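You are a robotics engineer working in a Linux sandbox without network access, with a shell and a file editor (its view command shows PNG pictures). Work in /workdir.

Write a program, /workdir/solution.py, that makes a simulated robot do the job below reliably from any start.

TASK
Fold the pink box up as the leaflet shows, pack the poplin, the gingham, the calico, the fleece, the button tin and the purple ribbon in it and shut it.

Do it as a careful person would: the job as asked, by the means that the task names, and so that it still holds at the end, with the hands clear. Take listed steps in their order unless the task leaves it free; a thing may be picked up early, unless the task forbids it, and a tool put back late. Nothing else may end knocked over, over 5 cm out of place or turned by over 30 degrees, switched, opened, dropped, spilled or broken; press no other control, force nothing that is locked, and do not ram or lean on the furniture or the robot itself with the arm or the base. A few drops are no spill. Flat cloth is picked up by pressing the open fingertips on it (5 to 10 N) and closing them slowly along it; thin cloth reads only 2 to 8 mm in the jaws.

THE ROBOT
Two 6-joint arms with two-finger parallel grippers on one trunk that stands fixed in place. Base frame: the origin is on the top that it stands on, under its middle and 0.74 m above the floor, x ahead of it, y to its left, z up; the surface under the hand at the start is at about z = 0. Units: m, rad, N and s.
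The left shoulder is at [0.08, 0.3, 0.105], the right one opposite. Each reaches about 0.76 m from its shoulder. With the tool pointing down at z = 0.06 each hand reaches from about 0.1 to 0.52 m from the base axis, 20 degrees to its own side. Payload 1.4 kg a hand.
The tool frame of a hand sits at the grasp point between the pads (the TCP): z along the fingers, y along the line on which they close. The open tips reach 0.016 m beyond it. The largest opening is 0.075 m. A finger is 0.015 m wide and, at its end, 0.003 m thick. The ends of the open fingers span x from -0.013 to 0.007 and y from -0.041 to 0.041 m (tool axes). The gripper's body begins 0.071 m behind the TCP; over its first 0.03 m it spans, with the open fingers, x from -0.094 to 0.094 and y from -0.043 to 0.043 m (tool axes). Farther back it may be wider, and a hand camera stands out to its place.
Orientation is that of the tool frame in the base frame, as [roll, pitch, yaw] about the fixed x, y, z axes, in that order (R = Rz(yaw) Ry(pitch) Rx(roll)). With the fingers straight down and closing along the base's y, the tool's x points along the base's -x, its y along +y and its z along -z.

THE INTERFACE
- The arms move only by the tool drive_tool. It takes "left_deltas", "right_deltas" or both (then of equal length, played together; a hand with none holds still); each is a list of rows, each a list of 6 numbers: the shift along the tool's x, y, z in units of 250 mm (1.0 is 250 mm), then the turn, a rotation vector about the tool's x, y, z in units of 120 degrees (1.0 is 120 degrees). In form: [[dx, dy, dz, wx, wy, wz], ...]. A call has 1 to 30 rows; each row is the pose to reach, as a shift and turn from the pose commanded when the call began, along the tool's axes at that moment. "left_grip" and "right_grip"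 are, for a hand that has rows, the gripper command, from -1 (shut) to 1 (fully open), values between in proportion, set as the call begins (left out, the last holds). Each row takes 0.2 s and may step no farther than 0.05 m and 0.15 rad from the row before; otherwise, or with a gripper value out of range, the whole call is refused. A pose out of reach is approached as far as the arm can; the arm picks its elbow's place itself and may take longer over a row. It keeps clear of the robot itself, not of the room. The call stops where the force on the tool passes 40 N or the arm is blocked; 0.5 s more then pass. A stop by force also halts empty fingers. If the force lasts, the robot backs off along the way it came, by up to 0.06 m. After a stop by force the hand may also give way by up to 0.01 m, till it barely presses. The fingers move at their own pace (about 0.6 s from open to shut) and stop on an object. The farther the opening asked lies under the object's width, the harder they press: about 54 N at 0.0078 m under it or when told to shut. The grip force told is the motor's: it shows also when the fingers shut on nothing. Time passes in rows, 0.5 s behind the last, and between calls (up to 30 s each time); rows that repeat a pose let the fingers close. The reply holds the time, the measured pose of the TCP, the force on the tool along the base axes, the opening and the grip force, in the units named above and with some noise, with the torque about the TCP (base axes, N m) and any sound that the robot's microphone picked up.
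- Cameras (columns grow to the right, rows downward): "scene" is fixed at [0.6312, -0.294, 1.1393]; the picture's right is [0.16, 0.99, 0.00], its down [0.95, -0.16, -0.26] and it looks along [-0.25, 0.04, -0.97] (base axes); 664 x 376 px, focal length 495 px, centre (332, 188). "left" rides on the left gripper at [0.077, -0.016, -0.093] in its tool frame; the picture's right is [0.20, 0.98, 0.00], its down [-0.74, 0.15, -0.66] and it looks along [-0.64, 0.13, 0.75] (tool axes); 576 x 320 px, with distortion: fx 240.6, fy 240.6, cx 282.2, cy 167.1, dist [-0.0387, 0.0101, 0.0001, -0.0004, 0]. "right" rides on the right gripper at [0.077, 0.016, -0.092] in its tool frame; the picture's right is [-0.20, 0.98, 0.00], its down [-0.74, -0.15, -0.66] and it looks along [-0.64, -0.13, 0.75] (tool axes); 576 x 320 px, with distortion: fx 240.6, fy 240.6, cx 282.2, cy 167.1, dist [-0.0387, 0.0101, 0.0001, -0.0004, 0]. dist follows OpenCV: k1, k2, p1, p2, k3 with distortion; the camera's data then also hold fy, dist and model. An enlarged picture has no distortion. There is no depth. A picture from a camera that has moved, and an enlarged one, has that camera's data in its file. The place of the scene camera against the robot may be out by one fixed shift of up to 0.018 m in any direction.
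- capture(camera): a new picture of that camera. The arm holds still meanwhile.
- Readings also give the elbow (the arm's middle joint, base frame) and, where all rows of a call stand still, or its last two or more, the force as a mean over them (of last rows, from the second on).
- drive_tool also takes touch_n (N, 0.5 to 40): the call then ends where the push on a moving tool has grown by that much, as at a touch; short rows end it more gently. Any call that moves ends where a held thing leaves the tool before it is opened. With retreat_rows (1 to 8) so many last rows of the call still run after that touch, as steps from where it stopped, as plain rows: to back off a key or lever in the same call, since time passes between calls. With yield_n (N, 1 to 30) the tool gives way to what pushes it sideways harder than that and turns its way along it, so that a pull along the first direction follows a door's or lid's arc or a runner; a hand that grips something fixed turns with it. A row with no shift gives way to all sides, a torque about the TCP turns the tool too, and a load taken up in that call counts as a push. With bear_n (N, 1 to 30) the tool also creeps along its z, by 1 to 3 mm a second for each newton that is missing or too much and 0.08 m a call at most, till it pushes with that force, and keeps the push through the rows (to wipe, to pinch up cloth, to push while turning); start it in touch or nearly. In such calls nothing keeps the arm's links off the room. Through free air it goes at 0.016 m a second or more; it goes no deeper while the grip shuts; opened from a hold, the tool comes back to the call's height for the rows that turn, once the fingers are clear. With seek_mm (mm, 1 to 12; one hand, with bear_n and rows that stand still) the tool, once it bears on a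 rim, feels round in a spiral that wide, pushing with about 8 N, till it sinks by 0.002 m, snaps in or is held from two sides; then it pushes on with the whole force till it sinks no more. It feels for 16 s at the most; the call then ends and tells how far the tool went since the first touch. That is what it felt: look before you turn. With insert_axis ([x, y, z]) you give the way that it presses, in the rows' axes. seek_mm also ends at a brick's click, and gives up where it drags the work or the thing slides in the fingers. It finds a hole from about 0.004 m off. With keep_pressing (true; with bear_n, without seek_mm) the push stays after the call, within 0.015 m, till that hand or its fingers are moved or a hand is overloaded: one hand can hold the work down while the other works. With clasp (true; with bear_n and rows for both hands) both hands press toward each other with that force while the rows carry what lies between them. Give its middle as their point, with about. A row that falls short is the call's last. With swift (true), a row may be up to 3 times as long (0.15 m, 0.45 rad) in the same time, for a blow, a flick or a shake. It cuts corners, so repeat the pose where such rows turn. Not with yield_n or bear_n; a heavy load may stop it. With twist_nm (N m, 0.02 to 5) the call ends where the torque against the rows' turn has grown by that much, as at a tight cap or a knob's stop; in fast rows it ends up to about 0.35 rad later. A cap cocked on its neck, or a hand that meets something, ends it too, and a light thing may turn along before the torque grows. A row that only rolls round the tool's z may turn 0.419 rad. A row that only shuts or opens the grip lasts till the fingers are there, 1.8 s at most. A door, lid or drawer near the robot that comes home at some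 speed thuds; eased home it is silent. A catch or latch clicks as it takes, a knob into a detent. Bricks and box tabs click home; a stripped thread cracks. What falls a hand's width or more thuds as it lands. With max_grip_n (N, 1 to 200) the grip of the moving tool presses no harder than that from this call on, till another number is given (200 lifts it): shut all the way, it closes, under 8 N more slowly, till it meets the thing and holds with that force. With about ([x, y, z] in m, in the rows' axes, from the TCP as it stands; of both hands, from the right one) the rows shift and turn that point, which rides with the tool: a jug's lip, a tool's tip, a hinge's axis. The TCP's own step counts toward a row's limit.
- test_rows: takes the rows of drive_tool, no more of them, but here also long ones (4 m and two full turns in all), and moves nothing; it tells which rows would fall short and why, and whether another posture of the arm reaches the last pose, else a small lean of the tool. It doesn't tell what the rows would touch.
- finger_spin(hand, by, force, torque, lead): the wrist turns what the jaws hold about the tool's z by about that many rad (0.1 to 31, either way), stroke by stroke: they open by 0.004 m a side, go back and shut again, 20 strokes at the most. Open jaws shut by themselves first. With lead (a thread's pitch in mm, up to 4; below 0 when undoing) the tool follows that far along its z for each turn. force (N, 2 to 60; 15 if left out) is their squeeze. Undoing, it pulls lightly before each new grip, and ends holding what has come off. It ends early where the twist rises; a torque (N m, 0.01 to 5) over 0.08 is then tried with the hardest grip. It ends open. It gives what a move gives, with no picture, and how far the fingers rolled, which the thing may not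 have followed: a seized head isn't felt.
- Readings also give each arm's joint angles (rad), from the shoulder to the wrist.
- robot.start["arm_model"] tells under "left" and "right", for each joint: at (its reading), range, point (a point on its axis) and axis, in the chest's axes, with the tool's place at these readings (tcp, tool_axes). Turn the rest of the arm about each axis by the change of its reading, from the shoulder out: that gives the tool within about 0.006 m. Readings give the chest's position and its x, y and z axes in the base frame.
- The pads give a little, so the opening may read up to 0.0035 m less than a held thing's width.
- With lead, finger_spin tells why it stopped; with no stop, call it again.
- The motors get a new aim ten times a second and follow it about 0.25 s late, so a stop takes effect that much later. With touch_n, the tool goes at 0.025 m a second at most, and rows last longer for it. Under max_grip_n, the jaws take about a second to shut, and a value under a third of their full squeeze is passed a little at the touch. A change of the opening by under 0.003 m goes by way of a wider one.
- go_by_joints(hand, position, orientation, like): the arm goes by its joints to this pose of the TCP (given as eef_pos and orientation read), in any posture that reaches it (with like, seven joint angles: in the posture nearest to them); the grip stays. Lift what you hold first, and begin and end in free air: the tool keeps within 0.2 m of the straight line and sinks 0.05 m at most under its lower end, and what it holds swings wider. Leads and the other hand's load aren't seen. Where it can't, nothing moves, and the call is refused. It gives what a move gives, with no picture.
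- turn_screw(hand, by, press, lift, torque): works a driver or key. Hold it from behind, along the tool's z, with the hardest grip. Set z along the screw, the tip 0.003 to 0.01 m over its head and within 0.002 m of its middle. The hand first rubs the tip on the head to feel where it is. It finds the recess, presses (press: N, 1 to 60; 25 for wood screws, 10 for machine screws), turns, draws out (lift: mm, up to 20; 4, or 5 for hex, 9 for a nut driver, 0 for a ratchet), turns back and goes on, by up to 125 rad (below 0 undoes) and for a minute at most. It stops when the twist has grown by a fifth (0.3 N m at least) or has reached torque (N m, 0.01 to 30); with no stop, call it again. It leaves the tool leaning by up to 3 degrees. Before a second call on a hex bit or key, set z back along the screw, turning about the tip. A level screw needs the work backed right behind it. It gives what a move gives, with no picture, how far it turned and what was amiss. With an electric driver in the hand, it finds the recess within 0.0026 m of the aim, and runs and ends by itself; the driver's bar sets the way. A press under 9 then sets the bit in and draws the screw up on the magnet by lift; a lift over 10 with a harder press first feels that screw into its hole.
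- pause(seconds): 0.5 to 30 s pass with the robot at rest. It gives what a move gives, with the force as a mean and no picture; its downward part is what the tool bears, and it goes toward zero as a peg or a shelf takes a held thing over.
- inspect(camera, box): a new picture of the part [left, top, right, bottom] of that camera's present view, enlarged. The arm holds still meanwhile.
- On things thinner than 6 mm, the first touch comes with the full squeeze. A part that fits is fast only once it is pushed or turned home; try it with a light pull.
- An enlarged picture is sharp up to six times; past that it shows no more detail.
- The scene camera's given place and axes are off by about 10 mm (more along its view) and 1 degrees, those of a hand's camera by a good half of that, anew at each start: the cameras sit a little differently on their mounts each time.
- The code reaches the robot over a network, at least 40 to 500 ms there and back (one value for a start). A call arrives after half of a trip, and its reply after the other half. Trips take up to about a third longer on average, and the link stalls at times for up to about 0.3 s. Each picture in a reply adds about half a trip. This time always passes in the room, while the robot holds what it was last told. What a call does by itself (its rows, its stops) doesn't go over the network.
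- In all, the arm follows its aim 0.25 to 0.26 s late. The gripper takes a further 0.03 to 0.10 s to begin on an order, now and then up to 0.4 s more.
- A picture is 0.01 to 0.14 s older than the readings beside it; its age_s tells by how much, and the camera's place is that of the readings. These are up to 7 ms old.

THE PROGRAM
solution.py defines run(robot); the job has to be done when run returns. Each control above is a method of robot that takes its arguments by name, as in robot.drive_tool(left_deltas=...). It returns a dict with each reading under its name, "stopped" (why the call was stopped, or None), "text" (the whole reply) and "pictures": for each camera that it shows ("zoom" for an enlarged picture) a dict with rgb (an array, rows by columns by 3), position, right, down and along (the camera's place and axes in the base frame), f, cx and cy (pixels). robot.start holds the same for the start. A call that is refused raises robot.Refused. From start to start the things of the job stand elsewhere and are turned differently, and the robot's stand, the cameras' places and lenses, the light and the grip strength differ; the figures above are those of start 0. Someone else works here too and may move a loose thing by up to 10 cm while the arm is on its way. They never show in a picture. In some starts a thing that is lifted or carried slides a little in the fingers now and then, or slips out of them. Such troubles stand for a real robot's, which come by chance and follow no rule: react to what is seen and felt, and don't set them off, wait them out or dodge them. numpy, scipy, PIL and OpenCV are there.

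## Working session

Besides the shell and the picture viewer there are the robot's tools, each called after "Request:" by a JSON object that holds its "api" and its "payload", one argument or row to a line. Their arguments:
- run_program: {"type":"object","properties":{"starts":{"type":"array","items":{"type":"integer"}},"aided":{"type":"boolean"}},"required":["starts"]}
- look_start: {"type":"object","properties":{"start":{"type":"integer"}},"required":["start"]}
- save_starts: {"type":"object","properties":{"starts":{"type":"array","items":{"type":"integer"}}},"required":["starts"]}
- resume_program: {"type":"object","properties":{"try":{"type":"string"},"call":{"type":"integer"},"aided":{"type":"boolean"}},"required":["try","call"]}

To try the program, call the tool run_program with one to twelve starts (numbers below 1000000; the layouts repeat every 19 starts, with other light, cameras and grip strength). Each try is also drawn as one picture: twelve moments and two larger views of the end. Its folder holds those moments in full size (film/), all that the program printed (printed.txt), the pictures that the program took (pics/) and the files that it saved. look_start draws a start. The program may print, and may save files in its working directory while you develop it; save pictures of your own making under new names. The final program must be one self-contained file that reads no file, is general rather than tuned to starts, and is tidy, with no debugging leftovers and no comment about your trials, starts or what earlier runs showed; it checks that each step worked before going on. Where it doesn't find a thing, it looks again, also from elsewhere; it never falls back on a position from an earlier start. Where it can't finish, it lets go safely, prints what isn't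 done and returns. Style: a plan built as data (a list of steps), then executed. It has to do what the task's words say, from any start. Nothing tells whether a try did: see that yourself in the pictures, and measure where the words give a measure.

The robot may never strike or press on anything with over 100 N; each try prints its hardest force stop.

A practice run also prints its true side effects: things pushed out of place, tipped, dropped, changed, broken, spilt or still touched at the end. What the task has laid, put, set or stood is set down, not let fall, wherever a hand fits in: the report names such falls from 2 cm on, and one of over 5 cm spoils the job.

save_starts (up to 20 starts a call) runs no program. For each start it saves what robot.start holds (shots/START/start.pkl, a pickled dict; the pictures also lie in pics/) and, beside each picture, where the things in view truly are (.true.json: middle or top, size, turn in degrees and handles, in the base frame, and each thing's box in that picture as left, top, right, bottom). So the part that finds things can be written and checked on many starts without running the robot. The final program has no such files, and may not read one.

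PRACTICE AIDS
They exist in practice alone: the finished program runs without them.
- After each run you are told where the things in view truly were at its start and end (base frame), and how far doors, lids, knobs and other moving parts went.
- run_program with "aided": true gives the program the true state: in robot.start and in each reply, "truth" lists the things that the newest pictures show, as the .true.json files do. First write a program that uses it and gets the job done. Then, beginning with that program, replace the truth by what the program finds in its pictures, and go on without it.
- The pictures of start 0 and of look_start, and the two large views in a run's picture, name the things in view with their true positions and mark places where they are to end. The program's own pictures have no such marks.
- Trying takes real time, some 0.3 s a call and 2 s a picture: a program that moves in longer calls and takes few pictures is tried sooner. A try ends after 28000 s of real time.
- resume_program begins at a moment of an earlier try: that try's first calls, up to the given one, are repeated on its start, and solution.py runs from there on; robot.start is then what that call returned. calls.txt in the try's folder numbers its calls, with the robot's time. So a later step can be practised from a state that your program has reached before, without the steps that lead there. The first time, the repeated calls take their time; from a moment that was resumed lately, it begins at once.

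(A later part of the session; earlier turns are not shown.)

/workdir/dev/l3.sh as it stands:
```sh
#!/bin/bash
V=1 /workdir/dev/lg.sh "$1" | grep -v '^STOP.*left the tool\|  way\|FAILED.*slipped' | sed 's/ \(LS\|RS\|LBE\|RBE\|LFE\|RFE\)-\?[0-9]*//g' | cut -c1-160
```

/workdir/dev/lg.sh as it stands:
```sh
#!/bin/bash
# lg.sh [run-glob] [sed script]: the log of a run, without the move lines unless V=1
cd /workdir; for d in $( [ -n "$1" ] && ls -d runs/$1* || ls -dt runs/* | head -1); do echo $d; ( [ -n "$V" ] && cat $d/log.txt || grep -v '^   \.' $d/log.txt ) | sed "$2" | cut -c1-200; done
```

Request:
{"api": "resume_program", "payload": {
  "try": "086_start48",
  "call": 355,
  "aided": true
}}

```text
start 48: the program ran to its end; ended at 707 s after 29 calls; force stops 0; side effects: none; picture: runs/092_start48/film.png
truly, at the start (base frame, m): pink box middle [0.371, -0.375, 0.002], turned -161.0 degrees; poplin middle [0.372, 0.08, 0.016], turned -107.0 degrees; pink box inside top [0.371, -0.376, 0.003], turned -161.0 degrees; gingham middle [0.333, -0.025, 0.016], turned -112.0 degrees; calico middle [0.298, 0.107, 0.016], turned -113.0 degrees; fleece middle [0.259, 0.002, 0.016], turned -108.0 degrees; button tin middle [0.223, 0.128, 0.017], turned -110.0 degrees; purple ribbon middle [0.189, 0.034, 0.017], turned -110.0 degrees; pink box front wall middle [0.341, -0.288, 0.002], turned to -0.0 degrees (shut 90.0, open 0.0); pink box wall top middle [0.334, -0.267, 0.002], turned to -0.0 degrees (shut 90.0, open 0.0); pink box left front ear middle [0.455, -0.248, 0.002], turned to 0.0 degrees (shut 90.0, open 0.0); pink box inner wall middle [0.327, -0.246, 0.002], turned to 0.0 degrees (shut 90.0, open 0.0); pink box left side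 middle [0.485, -0.336, 0.002], turned to 0.0 degrees (shut 90.0, open 0.0); pink box back wall middle [0.4, -0.461, 0.002], turned to -0.0 degrees (shut 90.0, open 0.0); pink box left back ear middle [0.514, -0.421, 0.002], turned to 0.0 degrees (shut 90.0, open 0.0); pink box right side middle [0.256, -0.414, 0.002], turned to 0.0 degrees (shut 90.0, open 0.0)
truly, at the end (base frame, m): pink box middle [0.36, -0.409, 0.002], turned -171.0 degrees; poplin middle [0.372, 0.08, 0.016], turned -107.0 degrees; pink box inside top [0.361, -0.41, 0.003], turned -171.0 degrees; gingham middle [0.333, -0.025, 0.016], turned -112.0 degrees; calico middle [0.298, 0.107, 0.016], turned -113.0 degrees; fleece middle [0.259, 0.002, 0.016], turned -108.0 degrees; button tin middle [0.223, 0.128, 0.017], turned -110.0 degrees; purple ribbon middle [0.189, 0.034, 0.017], turned -110.0 degrees; pink box inner wall middle [0.349, -0.335, 0.042], turned to 61.7 degrees (shut 90.0, open 0.0); pink box wall top middle [0.346, -0.316, 0.036], turned to 56.4 degrees (shut 90.0, open 0.0); pink box front wall middle [0.348, -0.326, 0.017], turned to 52.5 degrees (shut 90.0, open 0.0); pink box right side middle [0.26, -0.424, 0.021], turned to 88.8 degrees (shut 90.0, open 0.0); pink box left side middle [0.461, -0.393, 0.021], turned to 88.4 degrees (shut 90.0, open 0.0); pink box back wall middle [0.374, -0.499, 0.002], turned to 0.0 degrees (shut 90.0, open 0.0); pink box right back ear middle [0.268, -0.514, 0.021], turned to -14.4 degrees (shut 90.0, open 0.0); pink box left back ear middle [0.481, -0.481, 0.021], turned to -15.4 degrees (shut 90.0, open 0.0)
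truly, parts that move: pink box front wall turns from 90 (shut) to 0 (open) degrees: -0 at the start, -0 to 90.8 on the way, 52.5 at the end; pink box wall top turns from 90 (shut) to 0 (open) degrees: -0 at the start, -0 to 98.4 on the way, 56.4 at the end; pink box left front ear turns from 90 (shut) to 0 (open) degrees: 0 at the start, 0 to 92 on the way, 88 at the end; pink box inner wall turns from 90 (shut) to 0 (open) degrees: 0 at the start, 0 to 109.3 on the way, 61.7 at the end; pink box left side turns from 90 (shut) to 0 (open) degrees: 0 at the start, 0 to 90.4 on the way, 88.4 at the end; pink box back wall turns from 90 (shut) to 0 (open) degrees: -0 at the start, -0.8 to 1.8 on the way, 0 at the end; pink box left back ear turns from 90 (shut) to 0 (open) degrees: 0 at the start, -15.4 to 0 on the way, -15.4 at the end; pink box right side turns from 90 (shut) to 0 (open) degrees: 0 at the start, 0 to 90.5 on the way, 88.8 at the end
```

```bash
cd /workdir; dev/l3.sh | tail -n +11
```

```text
   . 367 brush r tip (-3 -65 32) lag (-7 5 12) F (-1 0 7) gap 49.9 T[361 -403 -171.0 0] FW91 WT98 IW13
   . 368 brush r tip (-3 -59 27) lag (-7 2 18) F (-0 -0 8) gap 37.9 T[361 -401 -171.0 0] FW91 WT98 IW23
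   . 369 brush r tip (-3 -57 22) lag (-7 5 16) F (0 -1 8) gap 31.0 T[361 -400 -171.0 0] FW91 WT98 IW29
   . 370 brush r tip (-3 -61 16) lag (-7 3 14) F (-0 -0 8) gap 23.1 T[360 -399 -171.0 0] FW91 WT98 IW50
   . 371 brush r tip (-2 -61 10) lag (-8 3 17) F (0 0 10) gap 23.4 T[360 -399 -171.0 0] FW91 WT98 IW54
   . 372 brush r tip (-2 -61 11) lag (-2 0 1) F (-0 1 2) gap 23.4 T[360 -399 -171.0 0] FW91 WT98 IW54
   . 373 brush r tip (-3 -56 16) lag (-0 5 5) F (0 -1 3) gap 14.5 T[361 -408 -172.0 2] FW88 WT78 IW90 BW2
   . 374 grip r tip (-3 -58 15) lag (-1 3 4) F (0 -1 3) gap 15.0 T[361 -407 -171.0 0] FW88 WT78 IW89
   . 375 brush r tip (-3 -58 16) lag (-0 -0 1) F (-1 0 -0) gap 8.7 T[362 -409 -171.0 1] FW90 WT71 IW109
   . 376 grip r tip (-2 -58 16) lag (1 0 1) F (-1 -0 0) gap 14.4 T[361 -407 -171.0 0] FW89 WT71 IW98
   . 377 brush r tip (-2 -58 16) lag (0 -0 0) F (-0 0 -0) gap 8.4 T[362 -410 -171.0 1] FW90 WT71 IW109
   . 378 grip r tip (-1 -57 16) lag (1 1 0) F (0 -0 0) gap 14.5 T[361 -407 -171.0 0] FW88 WT75 IW94
   . 379 grip r tip (-2 -57 17) lag (0 1 1) F (-0 -0 1) gap 19.9 T[361 -406 -171.0 0] FW87 WT73 IW85
   . 380 roll r tip (-0 -58 65) lag (2 0 -1) F (-0 -1 0) gap 21.7 T[360 -409 -171.0 0] FW52 WT56 IW62
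 fit 384 0.86 d9/0.2 E[357 -410 -172.3] FW53 | T[360 -409 -171.0 0] FW52 WT56 IW62
FAILED 384 expect the front wall stands at 53 degrees
Trace expect:1409 < roll:1510 < carry_out:1773 <run_path>.Failed: the front wall stands at 53 degrees
```

```bash
cd /workdir && wc -l src/*.py && cat src/a_geometry.py src/b_arm.py
```

```text
  104 src/a_geometry.py
  251 src/b_arm.py
   71 src/c_picture.py
  206 src/d_box.py
  138 src/e_calibrate.py
   59 src/f_table.py
  230 src/g_folding.py
   97 src/h_shutting.py
  125 src/i_items.py
  439 src/j_job.py
   73 src/k_plan.py
 1793 total
import contextlib
import functools
import itertools
from dataclasses import dataclass, replace

import cv2
import numpy as np
from scipy.ndimage import map_coordinates
from scipy.optimize import least_squares
from scipy.spatial.transform import Rotation

# ---------------------------------------------------------------- geometry
# Poses are 4 x 4 matrices in metres. Angles are in degrees, but for the arms' joints.

MM = 1e-3
DEG = np.pi / 180
X, Y, Z = np.eye(3)
LEVEL = X + Y


class Failed(Exception):
    """A step did not have its effect, or cannot be carried out."""


class Slipped(Failed):
    """What was between the jaws has left them."""


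def vec(*parts):
    return np.array(parts, float)


def mm(*parts):
    return vec(*parts) * MM


def norm(v):
    return np.linalg.norm(v, axis=-1)


def unit(v):
    return v / (norm(v)[..., None] + 1e-12)


def rot(rotvec):
    """The rotation matrix of a rotation vector given in degrees."""
    return cv2.Rodrigues(np.asarray(rotvec, float) * DEG)[0]


def rotvec(R):
    return Rotation.from_matrix(R).as_rotvec() / DEG


def pose(p=(0, 0, 0), R=np.eye(3)):
    T = np.eye(4)
    T[:3, :3], T[:3, 3] = R, p
    return T


def inv(T):
    return pose(-T[:3, :3].T @ T[:3, 3], T[:3, :3].T)


def apply(T, points):
    return points @ T[:3, :3].T + T[:3, 3]


def turned(point, turn):
    """The motion that turns by a rotation vector about a point."""
    R = rot(turn)
    return pose(point - R @ point, R)


def flat(x, y, yaw):
    return pose((x, y, 0), rot(Z * yaw))


def yaw_of(T):
    return np.arctan2(T[1, 0], T[0, 0]) / DEG


def wrap(angle, period=360):
    return (angle + period / 2) % period - period / 2


def axes_along(z, x):
    z = unit(z)
    x = unit(x - z * (z @ x))
    return np.c_[x, np.cross(z, x), z]


def between(A, B, t):
    return pose(A[:3, 3] + t * (B[:3, 3] - A[:3, 3]), A[:3, :3] @ rot(t * rotvec(A[:3, :3].T @ B[:3, :3])))


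def raised(T, height):
    return pose(Z * height * MM) @ T


def apart(A, B):
    """How far two poses differ: metres and degrees."""
    return norm(A[:3, 3] - B[:3, 3]), norm(rotvec(A[:3, :3].T @ B[:3, :3]))


# ---------------------------------------------------------------- the arms

UPPER, FORE, WRIST, TOOL = vec(0, 0, 0.264), vec(-0.06, 0, 0.245), vec(0, 0, 0.074), vec(0.044, 0, 0.1663)
JOINT_LOW = vec(-2.58, -1.53, 0.45, -1.53, -1.53, -2.05)
JOINT_HIGH = vec(2.58, 2.05, 3.05, 1.53, 1.53, 2.05)
STIFFNESS = vec(80, 80, 80, 10, 10, 10)             # N m / rad of the motors
FLEX = vec(0, 0.045, 0.03, 0.45, 0.6, 0) * DEG      # rad / N m that the readings don't show
DOWN = np.diag([-1.0, 1, -1])
TIP = mm(0, 0, 16)
OPEN = 75
POST = 0.06                                         # the radius of the trunk and of the arms' feet
HAND_HULL = mm(*[(x, s * y, z) for s in (-1, 1) for x, y, z in
                 ((0, 41, 16), (94, 43, -70), (-94, 43, -50), (110, 20, -90), (0, 65, -55))])


def tip_at(point, R, tip=TIP):
    """The pose of the TCP that puts a point of the tool at a place."""
    return pose(point - R @ tip, R)


def hand_clearance(T, points, gap):
    """Roughly how far the nearest of the points is from a hand."""
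    x, y, z = (apply(inv(T), points) / MM).T
    fingers = (z - 16, x - 7, 0.7 * (0.9 * z - 21 - x), -96 - x, abs(y) - gap / 2 - np.interp(z, (-50, -12, 16), (23, 6, 3)))
    wrist = (z + 88, abs(x) - 105, abs(y) - 45)
    return min(np.max(fingers, 0).min(), np.max(wrist, 0).min()) * MM


class Arm:
    """One arm's kinematics, with what the calibration finds out about it."""

    def __init__(self, side, start):
        self.side = side
        self.foot = vec(0.06, 0.3 if side == "left" else -0.3, 0.1049)
        self.base = np.eye(4)
        self.offset = np.zeros(6)
        self.bias = np.zeros(6)
        self.read(start)
        self.command = self.reading
        self.goal = self.now
        self.mount = inv(self.reading) @ Picture(start["pictures"][side]).camera

    def read(self, reply):
        get = lambda name: reply[f"{self.side}_{name}"]
        self.reading = pose(get("eef_pos"), Rotation.from_euler("xyz", get("orientation")).as_matrix())
        self.force = vec(*reply.get(f"{self.side}_mean force", get("force")))
        self.gap = get("finger_gap") / MM

    def chain(self, q):
        """A point on each joint's axis, these axes, and the pose of the TCP."""
        q = q / DEG
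        swing = rot(Z * q[0])
        upper, fore, wrist = (swing @ rot(Y * a) for a in np.cumsum(q[1:4]))
        R = wrist @ rot(X * q[4]) @ rot(Z * q[5])
        points = np.cumsum([self.foot, 0.02 * swing[:, 0], upper @ UPPER, fore @ FORE, wrist @ WRIST, R @ TOOL], 0)
        return points, np.array([Z, *[swing[:, 1]] * 3, wrist[:, 0], R[:, 2]]), pose(points[5], R)

    def solve(self, T):
        """The joint angles for a pose as it is read; out of reach, the elbow goes past its range."""
        p = apply(T, -TOOL) - self.foot
        swing = np.arctan2(p[1], p[0])
        M = rot(-Z * swing / DEG) @ T[:3, :3]
        pitch = (np.arctan2(M[0, 2], M[2, 2]) + 0.5) % (2 * np.pi) - 0.5
        r, z = np.hypot(p[0], p[1]) - 0.02 - WRIST[2] * np.sin(pitch), p[2] - WRIST[2] * np.cos(pitch)
        a, b = UPPER[2], np.hypot(FORE[0], FORE[2])
        bend = np.arccos(np.clip((r * r + z * z - a * a - b * b) / (2 * a * b), -1, 1))
        shoulder = np.arctan2(r, z) - np.arctan2(b * np.sin(bend), a + b * np.cos(bend))
        elbow = bend - np.arctan2(FORE[0], FORE[2])
        return vec(swing, shoulder, elbow, pitch - shoulder - elbow,
                   -np.arcsin(np.clip(M[1, 2], -1, 1)), np.arctan2(M[1, 0], M[1, 1]))

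    def sag(self, q):
        """How far the links' weight bends each joint beyond its reading."""
        points, axes, T = self.chain(q)
        masses = vec(0, 1.4, 1.0, 0.45, 0.4, 0.7)
        centres = np.array([points[0], points[1:3].mean(0), points[2:4].mean(0), points[4],
                            apply(T, -TOOL[2] * Z), apply(T, vec(0.008, 0, -0.09))])
        beyond = lambda v: np.cumsum(v[::-1], 0)[::-1]
        levers = beyond(masses[:, None] * centres) - beyond(masses)[:, None] * points
        return FLEX * 9.81 * (axes[:, 1] * levers[:, 0] - axes[:, 0] * levers[:, 1])

    def true_pose(self, q):
        return self.base @ self.chain(q + self.offset + self.sag(q))[2]

    def joints(self, T):
        """The joint readings at which the TCP truly stands at a pose."""
        q = self.solve(inv(self.base) @ T) - self.offset
        return q - self.sag(q)

    def reserve(self, T):
        """How far the joints are from their ends (rad) at a pose; below 0 it is out of reach."""
        q = self.joints(T)
        return min((q - JOINT_LOW).min(), (JOINT_HIGH - q).min())

    def slack(self, T):
        """The reserve, or less where the hand comes near the robot's own posts."""
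        posts = norm((apply(T, HAND_HULL)[:, None] - [self.foot, 0 * self.foot]) * LEVEL).min() - POST
        return min(self.reserve(T), 5 * posts)

    def pressing(self, T, force, tip=TIP):
        """The pose to command so that the soft joints, held at T, push with that force."""
        q = self.joints(T)
        points, axes, tool = self.chain(q)
        return self.true_pose(q + np.cross(axes, apply(tool, tip) - points) @ force / STIFFNESS)

    @property
    def now(self):
        return self.true_pose(self.solve(self.reading))

    def lag(self, T):
        """From where the fingertips would be at a pose to where they are (mm)."""
        return (apply(self.now, TIP) - apply(T, TIP)) / MM

    def correct(self, T, share):
        """From now on, command a share of what the joints lack of a pose on top."""
        self.bias = np.clip(self.bias + share * (self.joints(T) - self.joints(self.now)), -0.06, 0.06)

    def facing(self, point, lean=0, spin=0):
        """The hand's orientation over a point: down, but for a lean away from the shoulder."""
        out = unit((point - self.foot) * LEVEL)
        return axes_along(out * np.tan(lean * DEG) - Z, -out) @ rot(Z * spin)

    def within_reach(self, T):
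        """The pose, leant outward about the fingertips as far as the arm needs it."""
        across = unit(np.cross(apply(T, -TOOL) - self.foot, Z))
        leant = (turned(apply(T, TIP), across * lean) @ T for lean in range(0, 70, 2))
        return next((P for P in leant if self.reserve(P) > 0.04), T)

    @property
    def parking(self):
        place = self.foot * LEVEL + rot(Z * (-45 if self.side == "right" else 10)) @ vec(0.35, 0, 0.12)
        return self.within_reach(pose(place, self.facing(place, 5)))

    @property
    def parked(self):
        return apart(self.goal, self.parking)[0] < 0.02

    def swing_to(self, start, end):
        """A way between two poses along which all joints turn evenly."""
        a, b = self.joints(start), self.joints(end)
        count = int(np.abs(b - a).max() / 0.08) + 1
        return [self.true_pose(a + (b - a) * i / count) for i in range(1, count)] + [end]


class Body:
    """Moves the hands along true poses, and takes pictures."""

    def __init__(self, robot):
        self.robot = robot
        self.left, self.right = self.arms = Arm("left", robot.start), Arm("right", robot.start)
        self.clicks = 0
        self.scene_camera = Picture(robot.start["pictures"]["scene"]).camera

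    def order(self, control, **arguments):
        try:
            reply = control(**arguments)
        except self.robot.Refused as refusal:
            raise Failed(f"the robot has refused a move ({refusal})") from refusal
        for arm in self.arms:
            arm.read(reply)
        self.clicks += reply["text"].count("click")
        return reply

    def wait(self, seconds):
        self.order(self.robot.pause, seconds=seconds)

    def move(self, arm, way, gap=None, **options):
        if gap is not None:
            options[f"{arm.side}_grip"] = float(2 * gap / OPEN - 1)
        self.move_together([arm], [[T] for T in way], **options)

    def move_together(self, arms, way, step=40, turn=7.5, rest=0, **options):
        """The way lists a pose for each of the arms; a row takes at most step mm and turn degrees."""
        rows, last = [], [arm.goal for arm in arms]
        for poses in way:
            shift, angle = np.max([apart(A, B) for A, B in zip(last, poses)], 0)
            count = int(max(shift / (step * MM), angle / turn) * 0.999) + 1
            rows += [[between(A, B, (i + 1) / count) for A, B in zip(last, poses)] for i in range(count)]
            last = poses
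        rows += [last] * rest
        for arm, poses in zip(arms, zip(*rows)):
            if min(arm.reserve(T) for T in poses) < min(0, arm.reserve(arm.goal)) - 0.02:
                raise Failed(f"a place is out of the {arm.side} arm's reach")
        for first in range(0, len(rows), 30):
            aims = []
            for arm, poses in zip(arms, zip(*rows[first:first + 30])):
                commands = [arm.chain(arm.joints(T) + arm.bias)[2] for T in poses]
                deltas = [inv(arm.command) @ T for T in commands]
                options[f"{arm.side}_deltas"] = [np.r_[T[:3, 3] / 0.25, rotvec(T[:3, :3]) / 120].tolist() for T in deltas]
                aims.append((commands[-1], poses[-1]))
            reply = self.order(self.robot.drive_tool, **options)
            for arm, aim in zip(arms, aims):
                arm.command, arm.goal = aim
            if reply["stopped"] or "out of reach" in reply["text"]:
                for arm in self.arms if reply["stopped"] else arms:
                    arm.command, arm.goal, arm.bias = arm.reading, arm.now, np.zeros(6)
                if "left the tool" in reply["text"]:
                    raise Slipped("something has slipped from the jaws")
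                raise Failed(f"a move was cut short ({reply['stopped'] or 'out of reach'})")

    def settle(self, arm, T, tolerance=1.5, tries=3):
        """Make up for the joints' friction till the fingertips are within so many mm of a pose."""
        for _ in range(tries):
            if norm(arm.lag(T)) > tolerance:
                arm.correct(T, 0.7)
                self.move(arm, [], rest=1)

    def relax(self, arm):
        if arm.bias.any():
            arm.goal, arm.bias = arm.true_pose(arm.joints(arm.goal) + arm.bias), np.zeros(6)

    def grip(self, arm, gap, **options):
        self.move(arm, [], gap=gap, rest=5, **options)

    def brush(self, arm, T, gap, **options):
        """Move on to a pose even if card that lay between both pads leaves them on the way."""
        for opening in (gap, None, None):
            with contextlib.suppress(Slipped):
                return self.move(arm, [T], gap=opening, **options)

    def travel(self, arm, T, above, **options):
        """Go to a pose through the free air, the whole hand staying so many mm above the table."""
        self.relax(arm)
        if (apart(arm.goal, T) < vec(0.025, 15)).all():
            return self.move(arm, [T], **options)
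        lifted = lambda P: arm.within_reach(raised(P, max(0, above - apply(P, HAND_HULL)[:, 2].min() / MM)))
        start, end = lifted(arm.goal), lifted(T)
        way = arm.swing_to(arm.goal, start) + [lifted(P) for P in arm.swing_to(start, end)] + arm.swing_to(end, T)
        self.move(arm, thin_out(arm.goal, way), **options)

    def picture(self, arm=None):
        name = arm.side if arm else "scene"
        if arm:
            self.wait(0.5)
        picture = Picture(self.robot.capture(camera=name)["pictures"][name])
        if arm:
            picture.joints = arm.solve(arm.reading)
        picture.camera = arm.now @ arm.mount if arm else self.scene_camera
        return picture


def thin_out(start, way):
    """Leave out the poses of a way that one row can skip."""
    kept = [start]
    for T, following in zip(way, way[1:]):
        shift, angle = apart(kept[-1], following)
        if shift > 0.03 or angle > 7:
            kept.append(T)
    return kept[1:] + way[-1:]
```

```bash
cd /workdir && cat src/c_picture.py src/d_box.py
```

```text
# ---------------------------------------------------------------- pictures

def sample(image, pixels):
    return map_coordinates(image, [pixels[..., 1], pixels[..., 0]], order=1, mode="nearest")


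def blur(image, sigma):
    return cv2.GaussianBlur(image, (0, 0), sigma)


def grow(mask, size):
    return cv2.dilate(mask.astype(np.uint8), np.ones((size, size), np.uint8)) > 0


class Picture:
    """A picture freed of distortion, its camera's pose, and what its colours tell."""

    def __init__(self, data):
        self.f, self.centre = data["f"], vec(data["cx"], data["cy"]) - 0.5
        left, _, right = np.linalg.svd(np.c_[data["right"], data["down"], data["along"]])
        self.camera = pose(data["position"], left @ right)
        self.joints = None
        rgb = np.asarray(data["rgb"], np.float32)
        if data.get("dist") is not None:
            lens = lambda fy: vec((self.f, 0, self.centre[0]), (0, fy, self.centre[1]), (0, 0, 1))
            rgb = cv2.undistort(rgb, lens(data["fy"]), vec(*data["dist"]), None, lens(self.f))
        self.rgb = rgb
        r, g, b = cv2.split(blur(rgb, 0.8))
        total = r + g + b + 30
        self.light = np.log(total)
        self.rosy = r + b - 2 * g
        self.pink = (self.rosy > np.interp(r, (215, 245), (0.05, 0.022)) * total) & (r > b)
        self.green = (g - r > 0.035 * total) & (g >= b)
        smooth = cv2.blur(rgb, (5, 5))
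        top, colour = smooth.max(2), np.ptp(smooth, axis=2)
        overhead = self.camera[2, 3] > 0.7
        robot = ((top < 125) & (colour < 14)) | (overhead & (colour < 0.13 * top))
        self.hidden = np.float32(grow(~grow(~robot, 5), 11 if overhead else 15))
        self.evidence = (2 * np.float32(self.pink) - 1) * (1 - self.hidden)

    @property
    def mat(self):
        return self.green & (self.light < np.median(self.light[self.green]) + 0.25) if self.green.any() else self.green

    @property
    def balanced(self):
        """The picture with its colour cast and brightness evened out by those of the mat."""
        return self.rgb / np.median(self.rgb[self.green], 0) * (120, 150, 133) if self.green.any() else self.rgb

    def project(self, points):
        """The pixels of the points, and their depths."""
        local = apply(inv(self.camera), points)
        depth = np.maximum(local[..., 2], 1e-3)
        return self.centre + self.f * local[..., :2] / depth[..., None], depth

    def rays(self, pixels):
        local = np.concatenate([(pixels - self.centre) / self.f, np.ones_like(pixels[..., :1])], -1)
        return local @ self.camera[:3, :3].T

    def shows(self, pixels):
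        inside = ((pixels > 4) & (pixels < vec(*self.light.shape[::-1]) - 5)).all(-1)
        return inside & (sample(self.hidden, pixels) < 0.5)

    def from_above(self, image, corner, size, cell, height=0.0):
        """The image laid on a level plane: columns along x and rows along y, from that corner."""
        corners = vec((0, 0), (1, 0), (1, 1), (0, 1)) * size
        pixels = self.project(np.c_[corner + corners * cell, [height] * 4])[0]
        warp = cv2.getPerspectiveTransform(np.float32(pixels), np.float32(corners))
        return cv2.warpPerspective(np.float32(image), warp, tuple(size))


# ---------------------------------------------------------------- the box
# The box's frame: the origin under the middle of its floor, x to its right, y toward the lid, z up.

CARD = 3 * MM
BALANCE = mm(0, 50, 0)


def mirrored(half):
    return half + [(-x, y) for x, y in half[::-1]]


def panel_table():
    """name: (parent, a point of the crease, the way the panel runs from it, outline), flat and in mm."""
    table = {
        "floor": (None, (0, 0), (0, 1), mirrored([(101.5, -71.6), (101.5, 71.6)])),
        "front wall": ("floor", (0, -71.6), (0, -1), mirrored([(103, -110.6), (103, -71.6)])),
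        "wall top": ("front wall", (0, -110.6), (0, -1), mirrored([(99, -117.2), (99, -110.6)])),
        "inner wall": ("wall top", (0, -117.2), (0, -1), mirrored(
            [(38.8, -154), (38.8, -156.8), (73.5, -156.8), (73.5, -154), (95.8, -154), (98.8, -117.2)])),
        "back wall": ("floor", (0, 71.6), (0, 1), mirrored([(102, 71.6), (102, 110.3)])),
        "lid": ("back wall", (0, 110.3), (0, 1), mirrored([(97.4, 110.3), (97.4, 243.4)])),
        "flap": ("lid", (0, 243.4), (0, 1), mirrored([(92.6, 243.4), (80.2, 275.4)])),
    }
    for side, s in (("left", -1), ("right", 1)):
        for name, parent, point, way, outline in (
                ("side", "floor", (101.5, 0), (1, 0), [(101.5, -68.2), (140.7, -68.2), (140.7, 68.2), (101.5, 68.2)]),
                ("front ear", f"{side} side", (122, -68.2), (0, -1),
                 [(105.2, -68.2), (105.2, -117.6), (129, -117.6), (138.8, -98.4), (138.8, -68.2)]),
                ("back ear", f"{side} side", (122, 68.2), (0, 1),
                 [(138.8, 68.2), (138.8, 95.4), (128.6, 115.4), (105.2, 115.4), (105.2, 68.2)]),
                ("wing", "lid", (96.8, 180), (1, 0), [(96.8, 119), (109.4, 124), (116.4, 131), (122.3, 140.2),
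                                                      (128.1, 152), (128.1, 225.6), (96.8, 238.7)])):
            table[f"{side} {name}"] = (parent, (s * point[0], point[1]), (s * way[0], way[1]),
                                       [(s * x, y) for x, y in outline[::s]])
    return table


class Panel:
    def __init__(self, name, parent, point, way, outline):
        self.name, self.parent = name, parent
        self.crease = mm(*point, 1.5)
        self.way = vec(*way, 0)
        self.axis = np.cross(self.way, Z)
        self.outline = mm(*[(x, y, 1.5) for x, y in outline])
        rim, along = [], []
        for a, b in zip(self.outline, np.roll(self.outline, -1, 0)):
            length = norm(b - a)
            for d in np.linspace(3 * MM, length - 3 * MM, int(length / (5 * MM))) if length > 9 * MM else []:
                rim.append(a + d * unit(b - a))
                along.append(unit(b - a))
        self.rim, self.along = np.array(rim), np.array(along)


PANELS = {name: Panel(name, *entry) for name, entry in panel_table().items()}


def lineage(name):
    return [] if name is None else [name] + lineage(PANELS[name].parent)


def in_front(camera, corners):
    """The part of a polygon that lies in front of a camera."""
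    depth = apply(inv(camera), corners)[:, 2] - 0.02
    if depth.min() > 0:
        return corners
    kept = []
    for a, b, da, db in zip(corners, np.roll(corners, -1, 0), depth, np.roll(depth, -1)):
        kept += [a] * int(da > 0) + ([a + (b - a) * da / (da - db)] if da * db < 0 else [])
    return np.array(kept)


@dataclass
class Matches:
    """Points of the box's outline, each with the plane through the camera of the edge seen near it."""
    panels: np.ndarray
    points: np.ndarray
    planes: np.ndarray
    due: int


class Box:
    """Where the box is believed to lie, and how far each crease is folded."""

    def __init__(self, T, angles=None):
        self.T = T
        self.angles = dict(angles or dict.fromkeys(PANELS, 0.0))

    def changed(self, angles):
        return Box(self.T, {**self.angles, **angles})

    def at(self, T):
        return Box(T, self.angles)

    def tipped(self, crease, angle):
        """The whole box turned about the line of a crease, so that the floor rises from it."""
        return self.at(self.T @ turned(PANELS[crease].crease, -PANELS[crease].axis * angle))

    @property
    def lid_angle(self):
        return self.angles["back wall"] + self.angles["lid"]

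    def rim(self):
        frames = self.frames()
        return np.vstack([apply(frames[name], panel.rim) for name, panel in PANELS.items()])

    def frames(self):
        """For each panel, the motion from its place in the flat blank to where it is."""
        frames = {None: self.T}
        for name, panel in PANELS.items():
            frames[name] = frames[panel.parent] @ turned(panel.crease, panel.axis * self.angles[name])
        return frames

    def cover(self, picture, frames=None):
        """The part of a picture that the box should cover."""
        frames = frames or self.frames()
        mask = np.zeros(picture.light.shape, np.float32)
        for name, panel in PANELS.items():
            for face in (-CARD / 2, CARD / 2):
                corners = in_front(picture.camera, apply(frames[name], panel.outline + face * Z))
                if len(corners) > 2:
                    cv2.fillPoly(mask, [np.int32(16 * picture.project(corners)[0])], 1, shift=4)
        return mask

    def agreement(self, pictures):
        """How many pixels the box would cover that are pink, less those that are not."""
        frames = self.frames()
        return sum(float(np.vdot(picture.evidence, self.cover(picture, frames))) for picture in pictures)

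    def outline_matches(self, picture, reach):
        """Look for the box's outline within so many pixels of where it should be."""
        frames = self.frames()
        names = np.concatenate([[name] * len(panel.rim) for name, panel in PANELS.items()])
        middle = self.rim()
        along = np.vstack([panel.along @ frames[name][:3, :3].T for name, panel in PANELS.items()])
        face = np.vstack([np.tile(frames[name][:3, 2], (len(panel.rim), 1)) for name, panel in PANELS.items()])
        eye = picture.camera[:3, 3]
        out = unit(np.cross(along, middle - eye))
        out *= np.sign((out * np.cross(along, face)).sum(1))[:, None]
        points = middle + face * np.sign((out * face).sum(1))[:, None] * CARD / 2
        pixels, depth = picture.project(points)
        across = unit((out @ picture.camera[:3, :3])[:, :2])
        beside = lambda offsets: pixels[:, None] + offsets[None, :, None] * across[:, None]
        free = sample(self.cover(picture, frames), beside(vec(2, 3.5, 5))).max(1) < 0.5
        offsets = np.arange(-reach - 1, reach + 1.1, 0.5)
        profile = sample(picture.rosy, beside(offsets))
        drop, offsets = profile[:, :-4] - profile[:, 4:], offsets[2:-2]
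        best = drop.max(1)
        weight = np.maximum(drop - 0.4 * best[:, None], 0) * (abs(offsets - offsets[drop.argmax(1)][:, None]) < 2.6)
        shift = (weight * offsets).sum(1) / (weight.sum(1) + 1e-9)
        seen = pixels + across * shift[:, None]
        due = free & picture.shows(pixels) & (depth > 0.03)
        good = due & picture.shows(seen) & (best > 15) & (abs(shift) < reach - 1)
        planes = np.c_[across, -(across * (seen - picture.centre)).sum(1) / picture.f] * (picture.f / depth)[:, None]
        return Matches(names[good], points[good], planes[good], int(due.sum()))

    def stepped(self, x, creases):
        """The box shifted (mm) and turned along its own axes, and with the creases folded further."""
        return Box(self.T @ flat(x[0] * MM, x[1] * MM, x[2]),
                   {**self.angles, **{name: self.angles[name] + d for name, d in zip(creases, x[3:])}})

    def fitted(self, pictures, doubt, moved):
        """The box as the pictures show it, and the share of its outline that they confirm.

        doubt tells by how many degrees each crease may be off, moved by how many mm the whole box.
        """
        creases = list(doubt)
        spread = np.r_[moved, moved, moved / 3, list(doubt.values())]
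        x = np.zeros(len(spread))
        for size in (1, 1, 0.5, 0.25, 0.12):
            for i in np.flatnonzero(spread * size > 1):
                trials = [x + np.eye(len(x))[i] * spread[i] * size * k for k in (0, -0.5, 0.5, -1, 1)]
                x = max(trials, key=lambda t: self.stepped(t, creases).agreement(pictures) - 10 * norm(t / spread) ** 2)
        for reach in (12, 8, 6, 4, 4):
            box = self.stepped(x, creases)
            matches = [box.outline_matches(picture, reach) for picture in pictures]
            rows, errors = map(np.concatenate, zip(*[box.equations(*pair, creases) for pair in zip(pictures, matches)]))
            change = np.zeros(len(x))
            for _ in range(6):
                weights = 0.2 / (1 + ((errors + rows @ change) * 4 / reach) ** 2)
                normal = rows.T @ (weights[:, None] * rows) + np.diag(spread ** -2.0)
                change = -np.linalg.solve(normal, rows.T @ (weights * errors) + x / spread ** 2)
            x = x + change
        share = (abs(errors + rows @ change) < 2).sum() / (20 + sum(found.due for found in matches))
        return self.stepped(x, creases), share

    def searched(self, pictures):
        """The box at the place within 0.14 m at which it covers the pink in the pictures best."""
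        box = self
        for shift, turn, count in ((28, 15, 5), (10, 5, 2)):
            steps = range(-count, count + 1)
            box = max((box.at(box.T @ flat(a * shift * MM, b * shift * MM, c * turn))
                       for a in steps for b in steps for c in steps[1:-1]), key=lambda b: b.agreement(pictures))
        return box

    def equations(self, picture, found, creases):
        """The misfit of each matched point in pixels, and how it changes with each number of stepped()."""
        points, normals = found.points, found.planes @ picture.camera[:3, :3].T
        frames = self.frames()
        columns = [normals @ self.T[:3, :2] * MM, np.cross(points - self.T[:3, 3], normals)[:, 2:] * DEG]
        for name in creases:
            moves = np.isin(found.panels, [other for other in PANELS if name in lineage(other)])
            lever = points - apply(frames[name], PANELS[name].crease)
            columns.append((moves * (np.cross(lever, normals) @ frames[name][:3, :3] @ PANELS[name].axis) * DEG)[:, None])
        return np.hstack(columns), (normals * (points - picture.camera[:3, 3])).sum(1)
```

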